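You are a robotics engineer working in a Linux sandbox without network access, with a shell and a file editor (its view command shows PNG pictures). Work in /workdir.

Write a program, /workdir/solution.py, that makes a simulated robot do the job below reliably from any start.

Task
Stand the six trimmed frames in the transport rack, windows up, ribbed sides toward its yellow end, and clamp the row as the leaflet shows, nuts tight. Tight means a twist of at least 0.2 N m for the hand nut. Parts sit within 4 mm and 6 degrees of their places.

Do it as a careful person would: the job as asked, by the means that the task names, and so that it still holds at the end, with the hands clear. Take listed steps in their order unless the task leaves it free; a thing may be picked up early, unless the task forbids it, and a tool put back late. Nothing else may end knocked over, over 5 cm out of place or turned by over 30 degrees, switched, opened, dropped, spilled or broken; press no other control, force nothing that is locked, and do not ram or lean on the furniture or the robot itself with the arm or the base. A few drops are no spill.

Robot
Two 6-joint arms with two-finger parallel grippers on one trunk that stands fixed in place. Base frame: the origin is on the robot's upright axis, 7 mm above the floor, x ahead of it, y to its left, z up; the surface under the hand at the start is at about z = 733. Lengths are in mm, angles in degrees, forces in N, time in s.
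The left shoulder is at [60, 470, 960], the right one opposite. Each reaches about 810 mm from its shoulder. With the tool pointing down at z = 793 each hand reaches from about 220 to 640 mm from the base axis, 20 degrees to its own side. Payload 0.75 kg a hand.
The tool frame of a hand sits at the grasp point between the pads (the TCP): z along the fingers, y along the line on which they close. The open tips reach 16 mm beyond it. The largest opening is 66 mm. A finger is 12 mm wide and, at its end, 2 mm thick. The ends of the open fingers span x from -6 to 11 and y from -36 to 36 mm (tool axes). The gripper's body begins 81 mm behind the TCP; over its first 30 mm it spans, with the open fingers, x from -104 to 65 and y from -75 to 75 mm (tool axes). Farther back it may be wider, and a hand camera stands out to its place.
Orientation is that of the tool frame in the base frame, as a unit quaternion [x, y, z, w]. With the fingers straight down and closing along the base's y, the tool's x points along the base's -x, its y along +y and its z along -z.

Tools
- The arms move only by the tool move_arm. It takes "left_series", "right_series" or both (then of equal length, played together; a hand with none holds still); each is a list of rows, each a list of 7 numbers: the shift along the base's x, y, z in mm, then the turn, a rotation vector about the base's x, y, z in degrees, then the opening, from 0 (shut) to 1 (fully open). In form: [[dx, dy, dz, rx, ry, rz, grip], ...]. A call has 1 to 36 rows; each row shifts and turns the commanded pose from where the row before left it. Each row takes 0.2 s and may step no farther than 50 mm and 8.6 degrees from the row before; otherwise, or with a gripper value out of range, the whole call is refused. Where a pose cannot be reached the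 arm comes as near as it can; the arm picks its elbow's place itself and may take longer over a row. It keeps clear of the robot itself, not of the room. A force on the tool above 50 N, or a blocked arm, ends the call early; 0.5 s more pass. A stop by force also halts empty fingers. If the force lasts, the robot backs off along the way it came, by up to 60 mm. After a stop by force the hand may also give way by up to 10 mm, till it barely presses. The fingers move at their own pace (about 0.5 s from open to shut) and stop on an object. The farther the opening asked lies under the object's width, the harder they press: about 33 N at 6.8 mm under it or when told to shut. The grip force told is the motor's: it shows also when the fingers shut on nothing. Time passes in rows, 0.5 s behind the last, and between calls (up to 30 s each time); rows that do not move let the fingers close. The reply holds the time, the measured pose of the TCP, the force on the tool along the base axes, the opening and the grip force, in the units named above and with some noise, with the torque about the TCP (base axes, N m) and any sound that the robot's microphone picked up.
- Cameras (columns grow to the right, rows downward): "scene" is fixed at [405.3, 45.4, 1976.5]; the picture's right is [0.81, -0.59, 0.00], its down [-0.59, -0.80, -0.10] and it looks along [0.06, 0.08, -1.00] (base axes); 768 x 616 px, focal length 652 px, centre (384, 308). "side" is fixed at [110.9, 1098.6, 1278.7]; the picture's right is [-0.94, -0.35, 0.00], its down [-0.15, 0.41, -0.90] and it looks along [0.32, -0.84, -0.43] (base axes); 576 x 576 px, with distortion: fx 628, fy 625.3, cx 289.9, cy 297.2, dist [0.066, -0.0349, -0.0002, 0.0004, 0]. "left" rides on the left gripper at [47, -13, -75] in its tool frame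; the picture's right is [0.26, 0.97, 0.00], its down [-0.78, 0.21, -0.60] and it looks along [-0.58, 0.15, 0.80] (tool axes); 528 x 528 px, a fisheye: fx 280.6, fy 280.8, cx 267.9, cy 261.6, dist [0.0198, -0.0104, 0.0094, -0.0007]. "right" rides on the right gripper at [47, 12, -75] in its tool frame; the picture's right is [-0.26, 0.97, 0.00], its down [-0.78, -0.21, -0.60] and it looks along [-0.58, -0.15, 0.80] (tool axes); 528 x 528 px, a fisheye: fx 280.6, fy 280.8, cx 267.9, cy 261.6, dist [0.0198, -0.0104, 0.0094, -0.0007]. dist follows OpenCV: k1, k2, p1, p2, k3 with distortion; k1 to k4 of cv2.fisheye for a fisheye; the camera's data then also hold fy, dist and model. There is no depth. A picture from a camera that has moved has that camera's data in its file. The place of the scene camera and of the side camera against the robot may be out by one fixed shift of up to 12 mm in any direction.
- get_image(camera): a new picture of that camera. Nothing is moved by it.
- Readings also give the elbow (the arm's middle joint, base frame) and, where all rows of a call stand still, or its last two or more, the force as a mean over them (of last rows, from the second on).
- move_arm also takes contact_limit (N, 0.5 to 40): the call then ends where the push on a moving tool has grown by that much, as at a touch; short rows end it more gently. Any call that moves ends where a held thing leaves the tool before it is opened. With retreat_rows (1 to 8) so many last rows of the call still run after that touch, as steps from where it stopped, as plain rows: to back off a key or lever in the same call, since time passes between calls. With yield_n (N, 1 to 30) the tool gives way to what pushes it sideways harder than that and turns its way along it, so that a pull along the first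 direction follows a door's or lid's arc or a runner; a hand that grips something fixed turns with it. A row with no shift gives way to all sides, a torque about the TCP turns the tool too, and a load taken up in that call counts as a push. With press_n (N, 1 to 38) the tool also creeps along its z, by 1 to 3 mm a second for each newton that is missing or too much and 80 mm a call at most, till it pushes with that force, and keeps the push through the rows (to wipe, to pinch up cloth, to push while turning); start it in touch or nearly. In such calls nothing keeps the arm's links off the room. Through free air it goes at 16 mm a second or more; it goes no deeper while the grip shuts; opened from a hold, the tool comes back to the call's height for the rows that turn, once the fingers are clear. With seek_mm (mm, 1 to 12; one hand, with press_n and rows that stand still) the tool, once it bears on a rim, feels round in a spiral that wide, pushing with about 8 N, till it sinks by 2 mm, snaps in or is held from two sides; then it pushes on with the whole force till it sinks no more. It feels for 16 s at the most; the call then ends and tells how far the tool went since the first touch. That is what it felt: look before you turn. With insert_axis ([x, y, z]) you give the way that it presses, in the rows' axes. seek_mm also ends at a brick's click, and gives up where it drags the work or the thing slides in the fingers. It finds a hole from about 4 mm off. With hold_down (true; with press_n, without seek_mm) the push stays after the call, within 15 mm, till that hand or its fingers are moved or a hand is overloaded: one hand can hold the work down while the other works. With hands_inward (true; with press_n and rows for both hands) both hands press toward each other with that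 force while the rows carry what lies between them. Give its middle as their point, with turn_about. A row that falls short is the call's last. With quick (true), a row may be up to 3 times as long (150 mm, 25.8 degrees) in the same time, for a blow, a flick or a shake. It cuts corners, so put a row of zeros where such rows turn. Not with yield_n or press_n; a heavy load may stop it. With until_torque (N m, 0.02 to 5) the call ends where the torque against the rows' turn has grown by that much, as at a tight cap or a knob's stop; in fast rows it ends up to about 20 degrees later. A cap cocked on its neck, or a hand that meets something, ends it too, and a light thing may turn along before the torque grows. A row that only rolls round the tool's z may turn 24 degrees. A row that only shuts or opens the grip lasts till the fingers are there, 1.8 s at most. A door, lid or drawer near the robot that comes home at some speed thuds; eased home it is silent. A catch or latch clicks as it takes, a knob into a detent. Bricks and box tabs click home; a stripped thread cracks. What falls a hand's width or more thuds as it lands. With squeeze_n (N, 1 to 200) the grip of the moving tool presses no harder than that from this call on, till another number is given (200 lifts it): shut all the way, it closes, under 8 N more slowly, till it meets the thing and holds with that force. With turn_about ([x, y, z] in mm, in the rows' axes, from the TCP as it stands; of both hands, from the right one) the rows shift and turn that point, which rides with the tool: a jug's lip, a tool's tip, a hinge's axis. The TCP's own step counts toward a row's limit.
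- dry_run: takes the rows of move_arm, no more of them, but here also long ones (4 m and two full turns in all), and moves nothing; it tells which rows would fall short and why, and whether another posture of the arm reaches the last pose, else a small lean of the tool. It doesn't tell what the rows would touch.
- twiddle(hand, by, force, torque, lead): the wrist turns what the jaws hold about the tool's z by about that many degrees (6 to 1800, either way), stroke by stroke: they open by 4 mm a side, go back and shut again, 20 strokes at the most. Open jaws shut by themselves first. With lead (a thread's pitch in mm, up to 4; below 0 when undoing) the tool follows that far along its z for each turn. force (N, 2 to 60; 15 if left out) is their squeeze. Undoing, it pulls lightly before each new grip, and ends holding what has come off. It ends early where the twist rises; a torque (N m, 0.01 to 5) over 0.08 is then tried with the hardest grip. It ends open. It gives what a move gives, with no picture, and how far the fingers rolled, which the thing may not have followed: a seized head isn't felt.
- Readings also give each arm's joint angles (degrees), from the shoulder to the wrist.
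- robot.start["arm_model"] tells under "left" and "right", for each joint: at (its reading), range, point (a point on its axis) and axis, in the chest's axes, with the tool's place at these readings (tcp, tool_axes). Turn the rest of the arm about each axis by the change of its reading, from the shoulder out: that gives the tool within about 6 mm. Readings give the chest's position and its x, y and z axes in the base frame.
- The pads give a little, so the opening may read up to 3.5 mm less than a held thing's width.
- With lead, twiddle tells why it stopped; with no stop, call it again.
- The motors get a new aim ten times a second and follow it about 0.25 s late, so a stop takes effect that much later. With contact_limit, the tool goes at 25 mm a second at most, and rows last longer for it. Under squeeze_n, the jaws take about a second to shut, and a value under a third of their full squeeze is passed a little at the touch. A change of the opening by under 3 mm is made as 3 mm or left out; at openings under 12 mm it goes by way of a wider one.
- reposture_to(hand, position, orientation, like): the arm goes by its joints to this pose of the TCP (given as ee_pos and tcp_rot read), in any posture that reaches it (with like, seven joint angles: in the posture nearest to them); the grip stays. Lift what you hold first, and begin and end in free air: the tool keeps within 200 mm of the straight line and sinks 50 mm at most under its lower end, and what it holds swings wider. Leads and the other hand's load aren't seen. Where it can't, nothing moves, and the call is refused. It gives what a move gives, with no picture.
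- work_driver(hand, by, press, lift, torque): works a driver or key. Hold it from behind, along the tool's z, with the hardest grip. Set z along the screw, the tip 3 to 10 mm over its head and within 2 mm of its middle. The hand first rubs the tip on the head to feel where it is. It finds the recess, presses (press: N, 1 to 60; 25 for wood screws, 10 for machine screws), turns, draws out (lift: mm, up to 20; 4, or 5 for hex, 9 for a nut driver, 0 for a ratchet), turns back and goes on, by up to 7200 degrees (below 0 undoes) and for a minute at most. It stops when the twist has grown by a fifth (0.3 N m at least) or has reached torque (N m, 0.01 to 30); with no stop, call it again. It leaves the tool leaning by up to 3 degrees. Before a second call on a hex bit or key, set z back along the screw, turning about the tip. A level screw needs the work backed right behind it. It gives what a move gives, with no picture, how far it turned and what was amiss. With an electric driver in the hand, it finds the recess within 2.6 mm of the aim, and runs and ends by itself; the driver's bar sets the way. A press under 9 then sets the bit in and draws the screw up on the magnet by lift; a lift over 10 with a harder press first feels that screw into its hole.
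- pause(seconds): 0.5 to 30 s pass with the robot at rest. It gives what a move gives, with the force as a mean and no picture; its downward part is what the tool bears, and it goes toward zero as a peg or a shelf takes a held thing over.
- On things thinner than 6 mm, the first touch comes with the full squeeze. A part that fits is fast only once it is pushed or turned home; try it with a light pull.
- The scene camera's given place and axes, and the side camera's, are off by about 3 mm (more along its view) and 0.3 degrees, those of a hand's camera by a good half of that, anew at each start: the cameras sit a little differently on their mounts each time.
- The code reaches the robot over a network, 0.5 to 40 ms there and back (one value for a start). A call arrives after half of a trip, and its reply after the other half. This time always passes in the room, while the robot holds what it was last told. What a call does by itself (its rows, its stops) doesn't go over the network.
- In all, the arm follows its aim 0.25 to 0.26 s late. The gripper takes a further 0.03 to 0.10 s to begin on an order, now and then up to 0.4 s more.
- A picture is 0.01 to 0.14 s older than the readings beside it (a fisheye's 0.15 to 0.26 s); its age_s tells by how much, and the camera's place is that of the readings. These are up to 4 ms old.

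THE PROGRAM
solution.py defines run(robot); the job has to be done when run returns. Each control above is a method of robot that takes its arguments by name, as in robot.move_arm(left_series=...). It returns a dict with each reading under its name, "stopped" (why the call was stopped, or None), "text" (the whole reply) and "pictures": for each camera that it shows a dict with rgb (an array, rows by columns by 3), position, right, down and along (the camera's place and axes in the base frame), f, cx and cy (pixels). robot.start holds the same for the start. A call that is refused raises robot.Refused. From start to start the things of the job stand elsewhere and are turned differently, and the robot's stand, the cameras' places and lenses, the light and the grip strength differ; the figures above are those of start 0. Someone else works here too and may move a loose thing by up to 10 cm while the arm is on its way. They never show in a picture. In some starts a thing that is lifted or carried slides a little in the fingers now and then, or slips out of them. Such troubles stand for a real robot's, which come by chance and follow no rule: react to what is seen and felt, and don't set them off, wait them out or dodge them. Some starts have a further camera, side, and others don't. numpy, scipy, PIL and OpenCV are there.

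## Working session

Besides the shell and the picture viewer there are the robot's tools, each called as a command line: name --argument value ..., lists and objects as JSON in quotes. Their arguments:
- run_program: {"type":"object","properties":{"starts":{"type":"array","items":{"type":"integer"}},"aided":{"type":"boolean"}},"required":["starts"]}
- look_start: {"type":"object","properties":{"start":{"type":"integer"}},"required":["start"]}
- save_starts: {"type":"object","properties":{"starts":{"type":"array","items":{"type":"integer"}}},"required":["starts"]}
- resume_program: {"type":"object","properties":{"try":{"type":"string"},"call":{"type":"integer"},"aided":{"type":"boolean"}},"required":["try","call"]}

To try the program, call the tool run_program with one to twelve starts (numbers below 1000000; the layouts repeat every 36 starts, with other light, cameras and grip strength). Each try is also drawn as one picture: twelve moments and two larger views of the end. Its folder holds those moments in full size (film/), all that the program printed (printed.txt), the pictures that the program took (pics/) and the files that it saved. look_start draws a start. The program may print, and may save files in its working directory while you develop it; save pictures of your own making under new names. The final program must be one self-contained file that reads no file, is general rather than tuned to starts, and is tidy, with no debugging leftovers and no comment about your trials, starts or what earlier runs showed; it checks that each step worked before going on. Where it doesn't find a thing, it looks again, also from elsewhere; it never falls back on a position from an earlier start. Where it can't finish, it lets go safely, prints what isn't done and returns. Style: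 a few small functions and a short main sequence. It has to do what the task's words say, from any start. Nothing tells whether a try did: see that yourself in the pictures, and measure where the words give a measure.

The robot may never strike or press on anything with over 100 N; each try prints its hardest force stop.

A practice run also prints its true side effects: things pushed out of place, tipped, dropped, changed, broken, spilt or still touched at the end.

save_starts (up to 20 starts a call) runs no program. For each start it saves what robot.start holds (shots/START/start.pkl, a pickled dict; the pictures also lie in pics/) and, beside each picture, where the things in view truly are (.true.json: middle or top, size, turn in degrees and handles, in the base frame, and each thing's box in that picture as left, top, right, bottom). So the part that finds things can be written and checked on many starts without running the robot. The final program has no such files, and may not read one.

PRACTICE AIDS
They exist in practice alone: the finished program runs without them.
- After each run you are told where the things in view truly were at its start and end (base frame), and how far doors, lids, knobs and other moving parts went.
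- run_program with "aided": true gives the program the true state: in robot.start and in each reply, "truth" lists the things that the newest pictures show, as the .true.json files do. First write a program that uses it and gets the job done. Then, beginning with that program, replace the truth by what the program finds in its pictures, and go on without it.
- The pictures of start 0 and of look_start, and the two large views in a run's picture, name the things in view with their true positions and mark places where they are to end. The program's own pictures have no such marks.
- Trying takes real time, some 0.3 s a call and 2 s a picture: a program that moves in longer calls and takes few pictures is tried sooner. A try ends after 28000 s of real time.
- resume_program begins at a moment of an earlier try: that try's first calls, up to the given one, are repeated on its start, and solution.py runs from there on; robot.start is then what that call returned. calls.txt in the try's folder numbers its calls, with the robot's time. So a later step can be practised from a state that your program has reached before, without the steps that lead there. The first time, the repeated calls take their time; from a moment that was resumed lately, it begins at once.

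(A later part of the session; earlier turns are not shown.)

View /workdir/runs/060_start530/film.png

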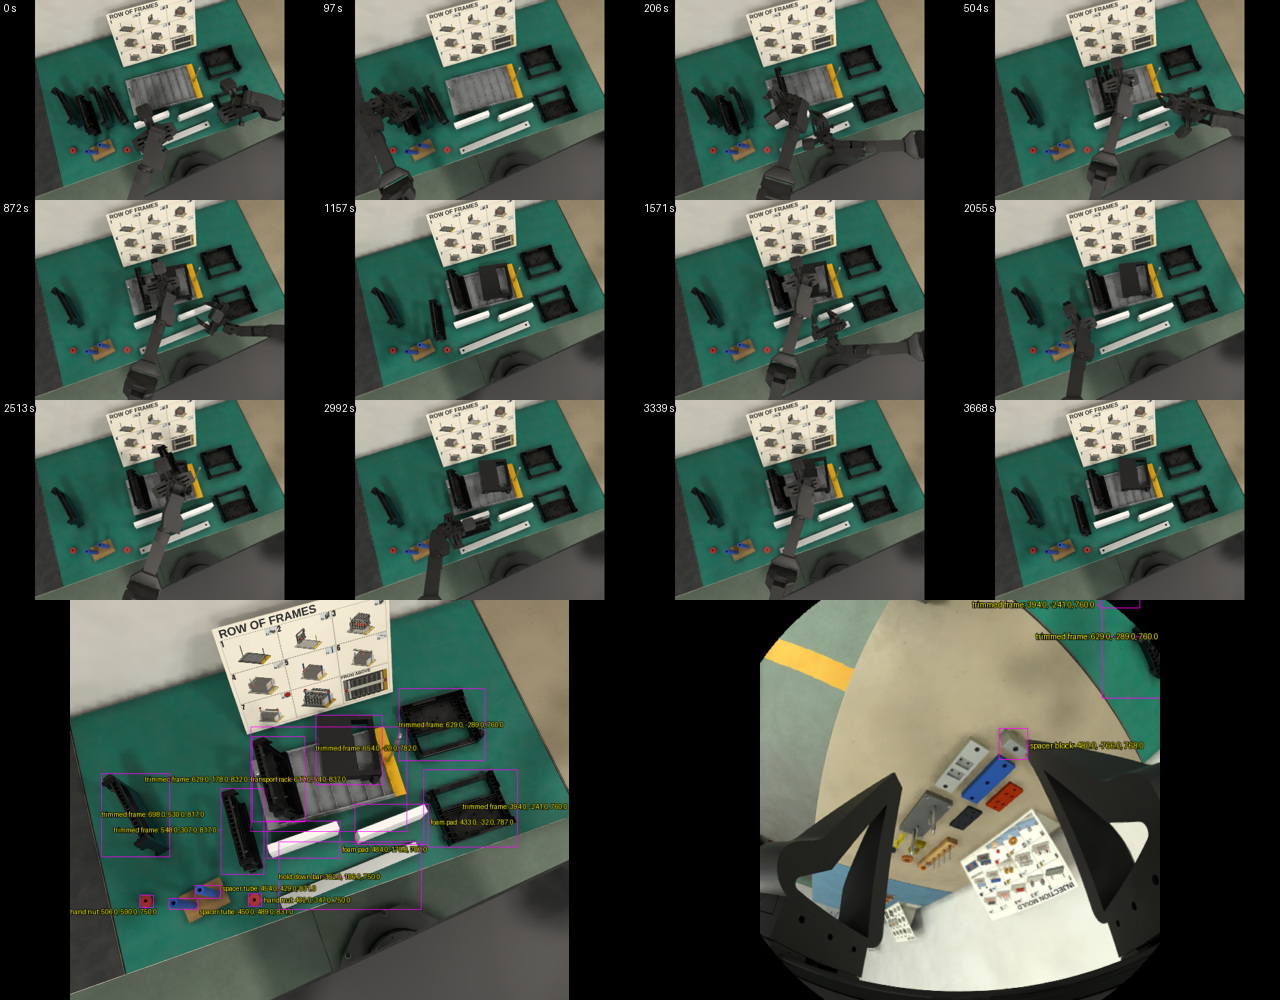

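```bash
cd /workdir; ls runs/060_start530 runs/060_start530/film; ls runs/060_start530/pics | wc -l; head -5 runs/060_start530/calls.txt | cut -c1-300; grep -n "reposture" runs/060_start530/calls.txt | cut -c1-150 | head -30; cat dev/pm.py; cat dev/ps.py; cat dev/pz.py
```

```text
runs/060_start530:
calls.txt
film
film.png
pics
printed.txt
solution.py

runs/060_start530/film:
00_0s.png
01_97s.png
02_206s.png
03_504s.png
04_872s.png
05_1157s.png
06_1571s.png
07_2055s.png
08_2513s.png
09_2992s.png
10_3339s.png
11_3668s.png
930
1 0.8 s reposture_to
2 1.5 s reposture_to
3 8.3 s move_arm
4 9.3 s pause
5 9.4 s get_image
1:1 0.8 s reposture_to
2:2 1.5 s reposture_to
import sys,glob,os
r,a,b=sys.argv[1],int(sys.argv[2]),int(sys.argv[3])
P=sorted((int(os.path.basename(f).split('_')[0]),os.path.basename(f)[:-4]) for f in glob.glob(f'/workdir/runs/{r}/pics/*.png')); P=[p for p in P if p[0]>0]; k=0; t0=0
for l in open(f'/workdir/runs/{r}/calls.txt'):
    w=l.split()
    if not w[0].isdigit(): continue
    cur=P[min(k,len(P)-1)]
    if a<=cur[0]<=b and w[3]!='pause': print(w[0]+':'+('['+cur[1]+']' if w[3]=='get_image' else '%.1f'%(float(w[1])-t0)+('' if w[3]=='move_arm' else w[3])),end=' ')
    k+=w[3]=='get_image'; t0=float(w[1])
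print()
import sys,glob,cv2,numpy as np,os
r,a,b=sys.argv[1],int(sys.argv[2]),int(sys.argv[3]); S=int(os.environ.get('S',400)); C=int(os.environ.get('C',4))
F=sorted((f for f in glob.glob(f'/workdir/runs/{r}/pics/*.png') if a<=int(os.path.basename(f).split('_')[0])<=b),key=lambda f:int(os.path.basename(f).split('_')[0]))
ims=[]
for f in F:
    im=cv2.resize((255*(cv2.imread(f)/255)**.6).astype(np.uint8),(S,S),interpolation=cv2.INTER_AREA); cv2.putText(im,os.path.basename(f)[:-4],(4,16),0,.55,(0,255,255),2); ims.append(im)
ims+=[0*ims[0]]*(-len(ims)%C)
cv2.imwrite('/tmp/m.png',np.vstack([np.hstack(ims[i:i+C]) for i in range(0,len(ims),C)])); print(len(F))
import sys,glob,cv2,numpy as np,os
r=sys.argv[1]; S=int(os.environ.get('S',660)); C=int(os.environ.get('C',3)); ims=[]
for n in sys.argv[2:]:
    f=glob.glob(f'/workdir/runs/{r}/pics/%03d_*.png'%int(n))[0]
    im=cv2.resize((255*(cv2.imread(f)/255)**.5).astype(np.uint8)[:400,40:490],(S,S*8//9),interpolation=cv2.INTER_CUBIC); cv2.putText(im,os.path.basename(f)[:-4],(4,16),0,.55,(0,255,255),2); ims.append(im)
ims+=[0*ims[0]]*(-len(ims)%C)
cv2.imwrite('/tmp/m.png',np.vstack([np.hstack(ims[i:i+C]) for i in range(0,len(ims),C)]))
```

```bash
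cd /workdir; cat src/6_paths.py src/7_grasps.py
```

```text
# ---------------------------------------------------------------- free space, paths and views

SPARE, BACK_OFF, DOUBTS = 6, pose(-45 * Z), [(1, 1), (4, 4), (10, 10)]


class Space:
    """The room that an arm has, as it is believed now; the other arm may be thought of in another posture."""

    def __init__(self, arm, without=None, other=None):
        self.arm, self.solids = arm, arm.world.solids(without or arm.held)
        corners = np.array([apply(M, shape.corners) for shape, M in self.solids])
        self.low, self.high = corners.min(1) - 45, corners.max(1) + 45
        self.other = cKDTree(np.vstack(arm.other.blocks(arm.other.q if other is None else other, 40)))
        carrying = arm.held and not without
        self.load = apply(inv(arm.tool) @ arm.held.pose, arm.held.shape.points) if carrying else np.zeros((0, 3))

    def distances(self, points, table=True):
        """How far each point is from all things, 45 mm at most."""
        least = np.full(len(points), 45.)
        about = ((points.max(0, initial=-1e9) > self.low) & (points.min(0, initial=1e9) < self.high)).all(1)
        about[0] &= table
        for (shape, M), low, high in itertools.compress(zip(self.solids, self.low, self.high), about):
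            near = ((points > low) & (points < high)).all(1)
            if near.any():
                least[near] = np.minimum(least[near], shape.distance((points[near] - place_of(M)) @ M[:3, :3]))
        return least

    def clearance(self, q, opening=None):
        """The least distance of the arm and its load from anything; all but the fingertips get a margin."""
        blocks = self.arm.blocks(q, opening or self.arm.opening)
        tips = np.vstack(blocks[:4] + [apply(self.arm.fk(q), self.load)])
        points = np.vstack([tips] + blocks[4:])
        to_things = self.distances(points) - 4.5 * (np.arange(len(points)) >= len(tips))
        return min(to_things.min(), self.other.query(points[::3], distance_upper_bound=60)[0].min() - 20)

    def admits(self, q):
        return in_reach(q, slack=4) and self.clearance(q) > -5

    def room(self, tool, width, slack=0):
        """The clearance of the open hand as it goes to a grasp and back."""
        least = np.inf
        for q in self.arm.ik(line(tool @ BACK_OFF @ pose(-22 * Z), tool, 3))[::-1]:
            if least > 0:
                least = min(least, self.clearance(q, width + SPARE) - .5 + slack)
        return least


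def route(arm, goal):
    """Joint angles to pass through on a free way to the goal, found by growing a tree from each end."""
    space, ends = Space(arm), np.array([arm.q, goal])
    tight, places = np.array([space.clearance(q) - 1 for q in ends]), place_of(arm.fk(ends))

    def free(a, b, need=0):
        """Whether a leg gives things a wide berth; near the ends it may be narrower, the more so in need."""
        share, length = 0, abs(b - a) @ [11, 11, 8, 5, 6, 3] + 1e-6
        while share < 1:
            q = a + share * (b - a)
            away, clearance = (norm(places - place_of(arm.fk(q)), axis=1) - need / 4).clip(0), space.clearance(q)
            if clearance < min(30, *(np.minimum(tight, 3000 / (100 + need)) + .15 * away)):
                return False
            share += max(8, clearance) / length
        return True

    def shortened(path):
        last = next(k for k in range(len(path) - 1, 0, -1) if k == 1 or free(path[0], path[k]))
        return [path[last]] + (shortened(path[last:]) if last < len(path) - 1 else [])

    if not space.admits(goal):
        raise Trouble(f"the {arm.name} arm has no room at its goal")
    if free(*ends):
        return [goal]
    trees = [[ends[0]]], [[goal]]
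    for attempt in range(1500):
        mine, theirs = trees[attempt % 2], trees[1 - attempt % 2]
        branch = mine[int(len(mine) * RNG.random() ** .6)]
        M, size = arm.fk(branch[-1]), RNG.uniform(15, 130)
        way = Z * RNG.uniform(0, 2) + (unit(arm.shoulder - place_of(M)) + RNG.normal(size=3)) * RNG.random() ** 2
        q = arm.ik(pose(size * unit(way)) @ M) + RNG.normal(size=6) * size / 8 * (RNG.random() < attempt / 600)
        if in_reach(q, slack=2) and free(q, branch[-1], attempt):
            mine.append(branch + [q])
            partner = min(theirs, key=lambda path: norm(path[-1] - q) * RNG.random() / len(path))
            if free(partner[-1], q, attempt):
                path = mine[-1] + partner[::-1]
                return shortened(path[::-1] if attempt % 2 else path)
    raise Trouble(f"the {arm.name} arm finds no free way")


def travel(arm, goal):
    """Go to a posture on a free way, easing in and out of each leg."""
    if abs(goal - arm.q).max() > 1:
        for q in route(arm, goal):
            pace = 40 if arm.held else 90
            phase = np.linspace(0, np.pi, 3 + int(1.6 * norm((q - arm.q) * LEVERS) / pace))[1:, None]
            follow({arm: arm.q + (q - arm.q) * (1 - np.cos(phase)) / 2}, pace)
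        arm.learn()


def aimed(arm, eyes, point):
    """Postures, rolled at random, in which the camera sees the point past the fingers from these places."""
    x, y, z = unit(point - eyes).T
    sight = pose(eyes) @ turn(Z, np.degrees(np.arctan2(y, x))) @ turn(Y, np.degrees(np.arccos(z)))
    return arm.ik(sight @ turn(Z, RNG.uniform(0, 360, len(eyes))) @ turn(X, -22) @ inv(arm.mount))


def knowledge(view, thing):
    """The information that a view gives about the thing's pose."""
    outline = Outline(view, thing, thing.world.solids())
    slopes = outline.slopes(thing.world.state)[:, thing.error] * thing.freedom
    return slopes.T @ slopes * outline.trust


def viewpoints(arm, point, eyes):
    """Some free postures that look at the point, near ones first, and not from the side of these eyes."""
    sights = unit(RNG.normal(size=(3000, 3)) + .4 * Z)
    distance = RNG.uniform(150, 480, len(sights))
    postures, space = aimed(arm, point + sights * distance[:, None], point), Space(arm)
    effort = distance + norm(postures - arm.q, axis=1) / 3 - 70 * RNG.gumbel(size=len(sights))
    effort += sum(4000 * (sights @ unit(eye - point) - .7).clip(0) for eye in eyes)
    usable = in_reach(postures) & (sights[:, 2] > .1)
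    free = (q for q in postures[usable][np.argsort(effort[usable])] if space.clearance(q, 66) > 32)
    return list(itertools.islice(free, 16)) or [arm.q]


def best_view(thing, point, taken):
    """The free arm and the posture whose picture, with those taken, would leave least doubt about the thing."""
    world, known = thing.world, sum((knowledge(shot, thing) for shot in taken), np.eye(6))
    slopes = apply(thing.frame(world.state + np.eye(len(world.state))[thing.error]) - thing.pose, thing.shape.corners)
    slopes = slopes.reshape(6, -1) * thing.freedom[:, None]

    def cost(arm, q):
        doubt = np.trace(slopes.T @ inv(known + knowledge(world.last_shot[arm].imagined(q), thing)) @ slopes)
        return np.log(doubt) + norm(q - arm.q) / 800

    views = [(cost(arm, q), arm, q) for arm in world.arms if not arm.held
             for q in viewpoints(arm, point, [place_of(shot.pose) for shot in taken])]
    return min(views, key=first)[1:]


def pictures_of(thing, point=None):
    """Two pictures of a thing by free hands, and one by the hand that holds it."""
    world, shots = thing.world, []
    for _ in range(2):
        arm, q = best_view(thing, apply(thing.pose, thing.shape.corners).mean(0) if point is None else point, shots)
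        travel(arm, q)
        arm.grip(66)
        shots.append(Shot(world, arm))
    return shots + [Shot(world, arm) for arm in world.arms if arm.held]


def confirm(*things, point=None):
    """Find the things in close pictures of the last one, from new places if need be."""
    for _ in range(3):
        shots = pictures_of(things[-1], point)
        if all(spot(shots, thing, DOUBTS) > .5 for thing in things):
            return
    raise Trouble(f"a {things[-1].kind} is not where it should be")


def glance(arm, thing):
    """Whether the thing is where it should be, as seen by this hand from where it is."""
    return spot([Shot(arm.world, arm)], thing, [(.3, .3)], GOOD_FIT) > GOOD_FIT


def check_load(arm):
    if not glance(arm, arm.held):
        confirm(arm.held)


# ---------------------------------------------------------------- grasps and stopovers

def grasps(point, closing, approach, width, tilts, cost=0, leans=(0,)):
    """Tool poses in a thing's frame, tilted about the closing line, with their widths and costs."""
    base = pose(point, spin_of(np.transpose([np.cross(closing, approach), closing, approach])))
    return [(base @ turn(X, lean) @ turn(Y, tilt) @ pose(-9 * Z, roll * Z), width,
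             cost + (tilt / 70) ** 2 + abs(lean) / 12)
            for tilt, lean, roll in itertools.product(tilts, leans, (0, 180))]


def fitting(kind, *families):
    """Those grasps in which the open hand is clear of the thing itself."""
    body, distance = np.vstack(PALM + [apply(mount, CAMERA) for mount in MOUNTS.values()]), SHAPES[kind].distance
    good = [(M, width, cost) for M, width, cost in itertools.chain(*families) if distance(apply(M, body)).min() > 6
            and distance(apply(M, np.vstack(fingers(width + SPARE) + fingers(width + 2 * SPARE)))).min() > 1.5]
    return [np.array(column) for column in zip(*good)]


SWEEP = range(-60, 61, 10)
GRASPS = {
    "frame": fitting("frame", *[grasps((x, y, -10), Z, -Y, 16, SWEEP, abs(x) / 40 + (y - 62) / 10)
                                for x in (-35, 0, 25) for y in (57, 67)],
                     *[grasps((x, 68, -s * 3 - 10), Y, s * Z, 14.5, SWEEP, 1 + abs(x) / 60)
                       for x in (-35, 0, 25) for s in (-1, 1)],
                     *[grasps((x, 30, s * -6 - 6), X, s * Z, 13, SWEEP, 3) for x in (-81.5, 81.5) for s in (-1, 1)],
                     grasps((0, 68, -5), Y, -Z, 19, range(-40, 41, 20), 3, (-20, -12, 12, 20)),
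                     grasps((0, -74, 16), Y, -Z, 4, range(-30, 31, 15), 4, (-12, -6, 0, 6, 12))),
    "pad": fitting("pad", grasps((0, 0, 33), X, -Z, 18, SWEEP),
                   grasps((0, 80, 37), X, -unit(Y + Z), 18, range(-30, 31, 5)),
                   *[grasps((0, y, 37), X, -Z, 18, range(-12, 13, 4)) for y in (34, 40, 46, 52)]),
    "tube": fitting("tube", *[grasps(z * Z, Y, -Z, 20, range(0, 91, 10), (68 - z) / 100) for z in (68, 40, 0)]),
    "bar": fitting("bar", *[grasps((x, 0, 3), Y, -Z, 30, range(-45, 46, 5), x / 12) for x in (0, 9, 18)],
                   *[grasps((x, 0, 3 + lean / 3.5), Y, -Z, 30 + lean / 6, range(-20, 21, 10), 2, (-lean, lean))
                     for x in (0, 12) for lean in (7, 14, 20)]),
    "nut": fitting("nut", grasps(2.5 * Z, Y, -Z, 30, range(0, 71, 5))),
}
ROUND = turn(Z, np.arange(0, 360, 15))
SYMMETRIES = {"frame": pose()[None], "pad": pose(spin=180 * np.array([0 * X, X, Y, Z])), "bar": turn(Z, [0, 180]),
              "tube": np.vstack([ROUND, ROUND @ turn(X, 180)]), "nut": ROUND}


def strain(q, slack=0):
    """The cost of a set of postures that the arm has to glide between: a stretched arm is less exact."""
    cost = 15 / (q[..., 2] - 18).clip(1) + (q[..., 1] / 66) ** 16 + (q[..., 3] / 200) ** 2 + (q[..., 5] / 190) ** 6
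    return np.where(in_reach(q, slack) & (abs(q - q[0]).max(-1) < 100), cost, np.inf).max(0)


Hold = collections.namedtuple("Hold", "cost arm grasp width slack slant", defaults=[0, None])


def holds_at(thing, M, *also, only=None, crowding=0):
    """For each arm and kind of grasp, or only for a hold that it has, the best hold on the thing at M that also
    reaches the further poses. Its fingers may push the thing's neighbours aside by the crowding."""
    tools, widths, costs = (only.grasp[None], [only.width], [0]) if only else GRASPS[thing.kind]
    ways, holds, slack = SYMMETRIES[thing.kind] @ tools[:, None], {}, only.slack if only else 0
    needed = np.array([M @ ways @ BACK_OFF] + [place @ ways for place in (M, *also)])
    for arm in [only.arm] if only else thing.world.arms:
        space, whims = Space(arm, thing, AWAY), RNG.random(len(tools)) * thing.world.setbacks / 3
        for k, strains in enumerate(strain(arm.ik(needed), slack)):
            for way in np.argsort(strains)[:np.isfinite(strains).sum()]:
                room = space.room(M @ ways[k, way], widths[k], slack + crowding)
                if room > 0:
                    hold = Hold(strains[way] + costs[k] / 2 + 4 / (room + 1) + whims[k], arm, ways[k, way], widths[k])
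                    holds[arm, k] = min(holds.get((arm, k), hold), hold, key=first)
                if room > 3:
                    break
    return holds


def raised(M, height):
    return pose(height * Z) @ M


def in_shadow(world, M, start):
    """Whether a place is abreast of the rack, and so far beyond its middle or farther."""
    x, y, _ = np.moveaxis(place_of(inv(world.rack.pose) @ M), -1, 0)
    return (abs(x) < 240) & (y * np.sign(world.rack.pose[0, 1]) > start)


def over_table(thing, poses, margin):
    """Those poses that keep the thing so far inside the table's edges."""
    corners = thing.shape.corners + margin * np.sign(thing.shape.corners)
    return poses[(thing.world.area.find_simplex(apply(poses, corners)[..., :2]) >= 0).all(1)]


def stopovers(thing, count):
    """Poses in which the thing rests on free table."""
    poses = pose(RNG.uniform((200, -600, 0), (720, 650, 0), (count, 3)), np.outer(RNG.uniform(0, 360, count), Z))
    ways = RNG.choice([resting(thing.kind, tip * (thing.kind == "frame")) for tip in (0, 90)], count)
    poses, space = over_table(thing, thing.world.table @ poses @ ways, 8), Space(thing.world.arms[0], thing)
    for point in thing.shape.surface(45):
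        poses = poses[space.distances(apply(poses, point[None])[:, 0], table=False) > 22]
    return poses


def meeting_places(thing, count):
    """Poses in the air between the arms, well over the table."""
    poses = pose(RNG.uniform((300, -150, 200), (580, 150, 380), (count, 3)), RNG.normal(size=(count, 3)) * 10)
    ways = turn(Z, RNG.uniform(0, 360, count)) @ turn(X, RNG.uniform(0, 180 if thing.kind == "frame" else 360, count))
    return over_table(thing, thing.world.table @ poses @ ways, 30)


def draw_holds(thing, holds, poses):
    """Draw holds for these poses, cheap ones more often; of those that may work: which pose, cost, hold, tool pose."""
    arm, costs = holds[0].arm, np.array([hold.cost for hold in holds])
    which = np.repeat(np.arange(len(poses)), 1 + 6000 // (len(poses) + 10))
    drawn = RNG.choice(len(holds), len(which), p=np.exp(-costs) / np.exp(-costs).sum())
    ways_round = RNG.choice(SYMMETRIES[thing.kind], len(which))
    tools = poses[which] @ ways_round @ np.array([hold.grasp for hold in holds])[drawn]
    cost = costs[drawn] + strain(arm.ik(np.array([tools, tools @ BACK_OFF, raised(tools, 45)])))
    some, space, room = np.flatnonzero(np.isfinite(cost)), Space(arm, thing), np.full(len(cost), 45.)
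    for point in RNG.choice(np.vstack(PALM + fingers(40)[4:]), 60):
        room[some] = np.minimum(room[some], space.distances(apply(tools[some], point[None])[:, 0]))
        some = some[room[some] > 6]
    return which[some], cost[some] + 10 / room[some], [holds[k] for k in drawn[some]], tools[some]


Exchange = collections.namedtuple("Exchange", "cost old new pose in_air")


def exchanges_by(thing, takes, leaves, in_air):
    """Changes from one of these holds to one of those, in the air or by way of the table, the cheapest first."""
    poses = meeting_places(thing, 15000) if in_air else stopovers(thing, 15000)
    which, cost, olds, old_tools = draw_holds(thing, takes, poses)
    cost += 0 if in_air else 1.5 + in_shadow(thing.world, poses[which], -160)
    pairs, more, news, new_tools = draw_holds(thing, leaves, poses[which])
    apart = norm(place_of((old_tools[pairs] - new_tools) @ pose(-40 * Z)), axis=1)
    cost = cost[pairs] + more + in_air * (110 / (apart + 1)) ** 3
    for k in np.argsort(cost)[np.unique(np.int32(np.geomspace(1, len(cost) + 1.5, 300)))[:-1] - 1]:
        (old, old_tool), (new, new_tool) = ends = (olds[pairs[k]], old_tools[pairs[k]]), (news[k], new_tools[k])
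        rooms = (Space(hold.arm, thing, other.arm.ik(its_tool) if in_air else AWAY).room(tool, hold.width, hold.slack)
                 for (hold, tool), (other, its_tool) in (ends, ends[::-1]))
        if all(room > 10 * in_air for room in rooms):
            M = old_tool @ inv(old.grasp)
            if not in_air or Space(old.arm, thing).distances(apply(M, thing.shape.points)).min() > 25:
                yield Exchange(cost[k], old, new._replace(grasp=inv(M) @ new_tool), M, in_air)


def exchanges(thing, takes, leaves, count=1, ways=(False, True)):
    """So many exchanges of each sort, the cheapest first."""
    found = []
    for giver, taker, in_air in itertools.product(thing.world.arms, thing.world.arms, ways):
        old, new = [hold for hold in takes if hold.arm is giver], [hold for hold in leaves if hold.arm is taker]
        if old and new and not (in_air and (giver is taker or thing.kind in ("bar", "nut"))):
            found += itertools.islice(exchanges_by(thing, old, new, in_air), count)
    return sorted(found, key=first)


def any_holds(thing):
    return [Hold(cost / 4, arm, grasp, width)
            for arm in thing.world.arms for grasp, width, cost in zip(*GRASPS[thing.kind])]


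def next_exchanges(thing, hold, leaves):
    """The beginnings of the shortest chains of up to three exchanges that lead from a hold to one of those."""
    for _ in range(3):
        swaps = exchanges(thing, [hold], leaves) or exchanges(thing, [hold], leaves)
        if swaps:
            return swaps
        leaves = [swap.old._replace(cost=swap.cost) for swap in exchanges(thing, any_holds(thing), leaves, 30)]
    return []
```

```bash
cd /workdir; awk '$2>400 && $2<700' runs/060_start530/calls.txt | awk '{printf "%s:%s:%s ", $1,$2,substr($4,1,3)}'; echo; python3 dev/pm.py 060_start530 60 160
```

```text
214:401.6:mov 215:402.6:pau 216:402.6:get 217:406.6:mov 218:408.4:mov 219:413.7:mov 220:416.3:mov 221:417.9:mov 222:418.9:pau 223:419.0:get 224:421.3:mov 225:423.6:mov 226:425.2:mov 227:428.1:mov 228:429.1:pau 229:429.2:get 230:436.2:mov 231:438.9:mov 232:444.9:mov 233:447.0:mov 234:452.7:mov 235:453.7:pau 236:453.8:get 237:457.8:mov 238:459.8:mov 239:460.8:pau 240:460.9:get 241:461.9:pau 242:461.9:get 243:467.5:mov 244:468.5:mov 245:469.6:mov 246:470.7:mov 247:471.7:mov 248:472.8:mov 249:474.2:mov 250:475.3:mov 251:477.6:mov 252:485.4:mov 253:490.4:mov 254:491.7:mov 255:493.6:mov 256:496.2:mov 257:499.2:mov 258:500.2:pau 259:500.3:get 260:503.5:mov 261:508.7:mov 262:510.0:mov 263:511.1:pau 264:511.1:get 265:512.1:pau 266:512.2:get 267:518.7:mov 268:520.1:mov 269:521.4:mov 270:522.6:mov 271:523.7:mov 272:525.1:mov 273:526.2:mov 274:527.3:mov 275:528.7:mov 276:532.4:mov 277:533.5:pau 278:533.5:get 279:538.2:mov 280:539.2:pau 281:539.3:get 282:540.3:pau 283:540.4:get 284:551.5:mov 285:553.9:mov 286:559.8:mov 287:560.9:pau 288:560.9:get 289:563.2:mov 290:567.4:mov 291:568.9:mov 292:570.0:pau 293:570.0:get 294:571.1:pau 295:571.1:get 296:575.7:mov 297:576.7:pau 298:576.7:get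 299:579.2:mov 300:583.8:mov 301:585.1:mov 302:586.2:pau 303:586.2:get 304:587.3:pau 305:587.3:get 306:592.8:mov 307:594.7:mov 308:595.7:pau 309:595.8:get 310:600.2:mov 311:601.3:pau 312:601.3:get 313:602.4:pau 314:602.4:get 315:605.6:mov 316:609.2:mov 317:614.6:mov 318:621.7:mov 319:622.8:pau 320:622.8:get 321:626.9:mov 322:627.9:pau 323:628.0:get 324:629.0:pau 325:629.0:get 326:631.8:mov 327:632.9:pau 328:632.9:get 329:634.0:pau 330:634.0:get 331:637.4:mov 332:638.4:pau 333:638.5:get 334:639.5:pau 335:639.6:get 336:641.9:mov 337:643.0:pau 338:643.0:get 339:644.0:pau 340:644.1:get 341:646.6:mov 342:647.7:pau 343:647.7:get 344:648.8:pau 345:648.8:get 346:651.0:mov 347:652.0:pau 348:652.1:get 349:653.1:pau 350:653.1:get 351:655.5:mov 352:656.5:pau 353:656.6:get 354:657.6:pau 355:657.7:get 356:660.0:mov 357:661.0:pau 358:661.0:get 359:662.1:pau 360:662.1:get 361:665.5:mov 362:666.5:pau 363:666.6:get 364:667.6:pau 365:667.7:get 366:670.6:mov 367:671.7:pau 368:671.7:get 369:672.8:pau 370:672.8:get 
51:2.8 53:[062_left] 55:[064_right] 56:32.5 58:[068_left] 59:3.5 61:[072_left] 62:3.5 63:2.5 64:3.2 65:1.6 67:[080_left] 68:1.9 69:1.3 70:2.2 71:1.5 72:3.0 74:[088_left] 75:5.6 76:3.5 77:3.3 78:5.6 80:[096_right] 81:3.9 82:1.3 84:[101_right] 86:[103_left] 87:4.1 88:1.2 89:2.1 90:1.6 91:6.9 92:1.8 93:1.5 94:1.2 95:2.9 96:1.3 97:3.2 98:2.7 99:3.1 100:1.6 101:1.5 103:[124_left] 104:3.1 105:2.4 107:[128_left] 108:4.4 109:3.0 111:[133_left] 112:2.5 113:2.9 115:[138_left] 116:4.2 117:2.6 118:5.6 119:2.0 120:3.3 122:[146_left] 123:1.9 124:1.1 125:1.2 126:1.1 127:1.7 128:1.2 129:1.5 130:3.2 132:[157_left] 
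```

```bash
cd /workdir; python3 dev/pm.py 060_start530 255 400; S=330 C=6 python3 dev/ps.py 060_start530 280 372
```

```text
217:4.0 218:1.8 219:5.3 220:2.6 221:1.6 223:[258_left] 224:2.3 225:2.3 226:1.6 227:2.9 229:[265_left] 230:7.0 231:2.7 232:6.0 233:2.1 234:5.7 236:[273_right] 237:4.0 238:2.0 240:[277_right] 242:[279_left] 243:5.6 244:1.0 245:1.1 246:1.1 247:1.0 248:1.1 249:1.4 250:1.1 251:2.3 252:7.8 253:5.0 254:1.3 255:1.9 256:2.6 257:3.0 259:[297_right] 260:3.2 261:5.2 262:1.3 264:[303_right] 266:[305_left] 267:6.5 268:1.4 269:1.3 270:1.2 271:1.1 272:1.4 273:1.1 274:1.1 275:1.4 276:3.7 278:[318_right] 279:4.7 281:[321_right] 283:[323_left] 284:11.1 285:2.4 286:5.9 288:[329_right] 289:2.3 290:4.2 291:1.5 293:[334_right] 295:[336_left] 296:4.6 298:[339_right] 299:2.5 300:4.6 301:1.3 303:[344_right] 305:[346_left] 306:5.5 307:1.9 309:[351_right] 310:4.4 312:[354_right] 314:[356_left] 315:3.2 316:3.6 317:5.4 318:7.1 320:[362_scene] 321:4.1 323:[365_left] 325:[367_right] 326:2.8 328:[370_left] 330:[372_right] 331:3.4 333:[375_left] 335:[377_right] 336:2.3 338:[380_left] 340:[382_right] 341:2.5 343:[385_left] 345:[387_right] 346:2.2 348:[390_left] 350:[392_right] 351:2.4 353:[396_left] 355:[398_right] 
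20
```

View /tmp/m.png

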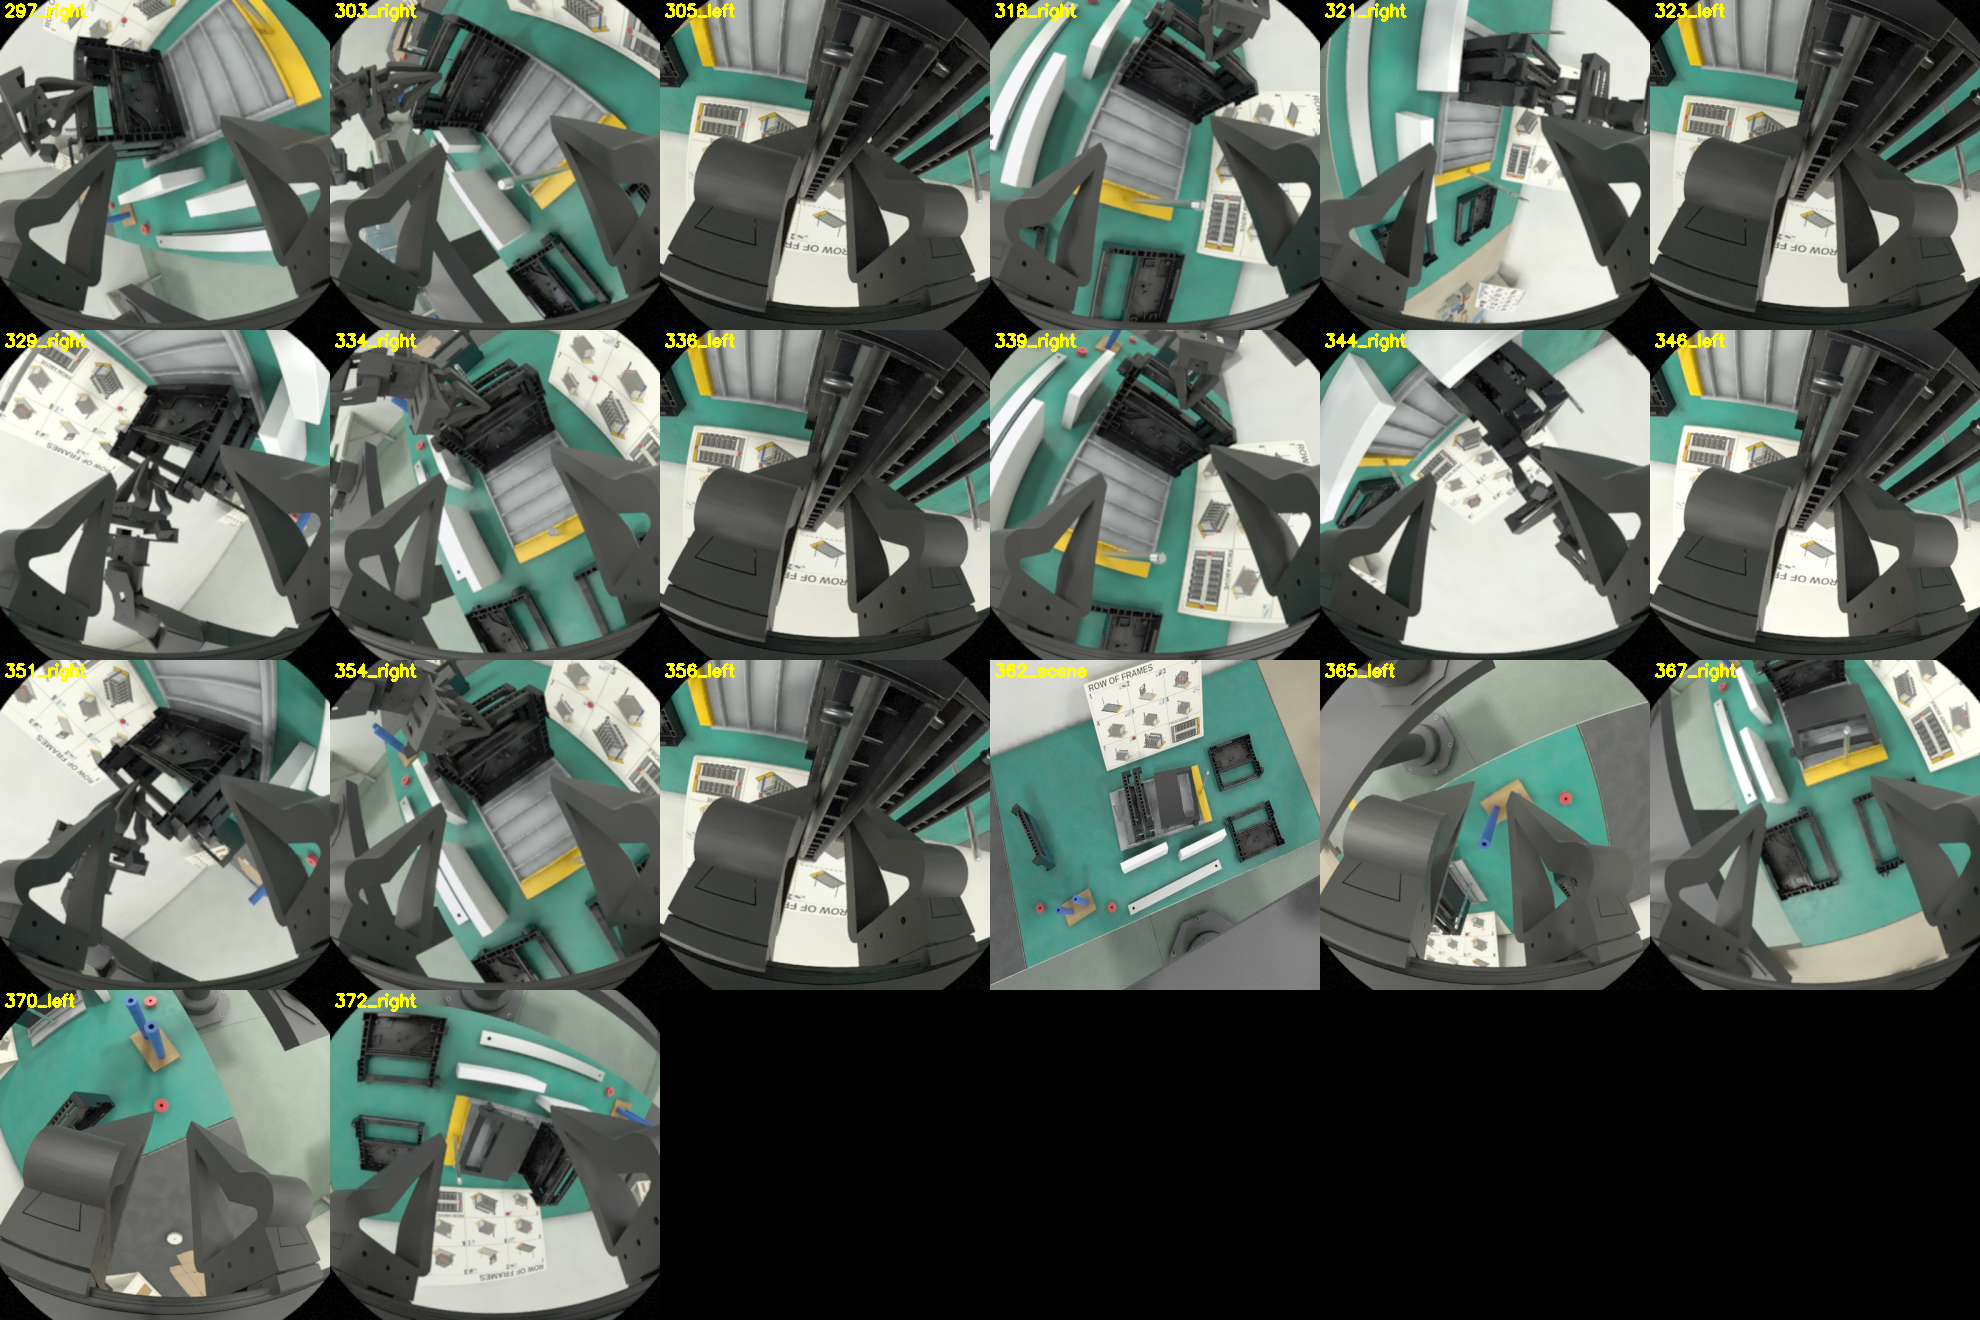

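```bash
cd /workdir; cat dev/pq.py; python3 dev/pq.py 060_start530 60 400 2>&1 | grep left | head -70
```

```text
exec(open('/workdir/dev/lib.py').read())
r,a,b=sys.argv[1],int(sys.argv[2]),int(sys.argv[3]); w=World(FR(0))
for f in sorted(glob.glob(f'/workdir/runs/{r}/pics/*.json'),key=lambda f:int(os.path.basename(f).split('_')[0])):
    n,c=os.path.basename(f)[:-5].split('_')
    if a<=int(n)<=b and c in('left','right'):
        d=json.load(open(f)); arm=w.arms[c=='right']; M=pose(d['position'],spin_of(np.transpose([d['right'],d['down'],d['along']])))@inv(arm.mount); print(n,c,place_of(M).round(),arm.ik(M).round())
062 left [ 499.  206. 1060.] [ 21.  14.  79.  29.  66. 119.]
068 left [580. 284. 959.] [22. 38. 52. -7. 84. 69.]
072 left [619. 407. 964.] [ -7.  46.  46.  41.  91. 110.]
080 left [586. 323. 923.] [ 19.  23.  90. -16.  39.  35.]
088 left [607. 326. 926.] [ 18.  27.  83. -13.  43.  31.]
103 left [630. 173. 920.] [ 30.  44.  55. -12.  53.  27.]
124 left [630. 281. 961.] [ 3. 47. 50. 53. 79. 96.]
128 left [558. 188. 978.] [ 29.  24.  77.   4.  48. 116.]
133 left [624. 427. 943.] [-4. 42. 51. 25. 83. 94.]
138 left [555. 253. 944.] [ 38.  39.  64. -43.  82. 155.]
146 left [615. 373. 928.] [ 9. 37. 61.  2. 71.  9.]
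157 left [621. 374. 925.] [ 9. 38. 59.  2. 72.  8.]
164 left [487. 348. 913.] [  11.   24.   86.   12.   75. -135.]
174 left [487. 348. 913.] [  11.   24.   86.   12.   75. -135.]
192 left [459. 331. 916.] [ 31.  11. 109. -32.  52.  86.]
199 left [481. 345. 922.] [ 27.  12. 106. -31.  52.  81.]
216 left [623. 128. 918.] [ 34.  48.  47. -12.  56.  30.]
240 left [575. 229. 951.] [12. 28. 86. 57. 49. 20.]
246 left [575. 404. 933.] [ 15.  30.  74. -23.  71.  19.]
250 left [581. 519. 957.] [-16.  28.  74.  29.  72. -84.]
258 left [593. 468. 922.] [-1. 20. 96.  6. 32. -6.]
265 left [615. 468. 928.] [-1. 23. 89.  4. 37. -4.]
279 left [616.  86. 920.] [ 38.  57.  29. -13.  67.  31.]
305 left [617.  86. 921.] [ 38.  58.  28. -13.  67.  32.]
323 left [620.  88. 922.] [ 38.  59.  25. -13.  69.  31.]
336 left [619.  87. 922.] [ 38.  59.  25. -13.  69.  31.]
346 left [619.  87. 922.] [ 38.  59.  25. -13.  69.  31.]
356 left [619.  87. 922.] [ 38.  59.  25. -13.  69.  31.]
365 left [ 366.  526. 1064.] [-13.  -1.  92.   4. 102. -62.]
370 left [ 489.  628. 1060.] [-28.  32.  47.  19. 115.  22.]
375 left [ 509.  552. 1066.] [-18.  27.  52.  20. 110.  37.]
380 left [ 460.  469. 1057.] [-9.  3. 89. 19. 83. 79.]
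385 left [ 473.  406. 1059.] [  2.   2.  90.  15.  76. 118.]
390 left [ 478.  333. 1054.] [11. 16. 71. 15. 94. 58.]
396 left [ 330.  339. 1057.] [ 26.  -7.  99.  -0.  95. -41.]
```

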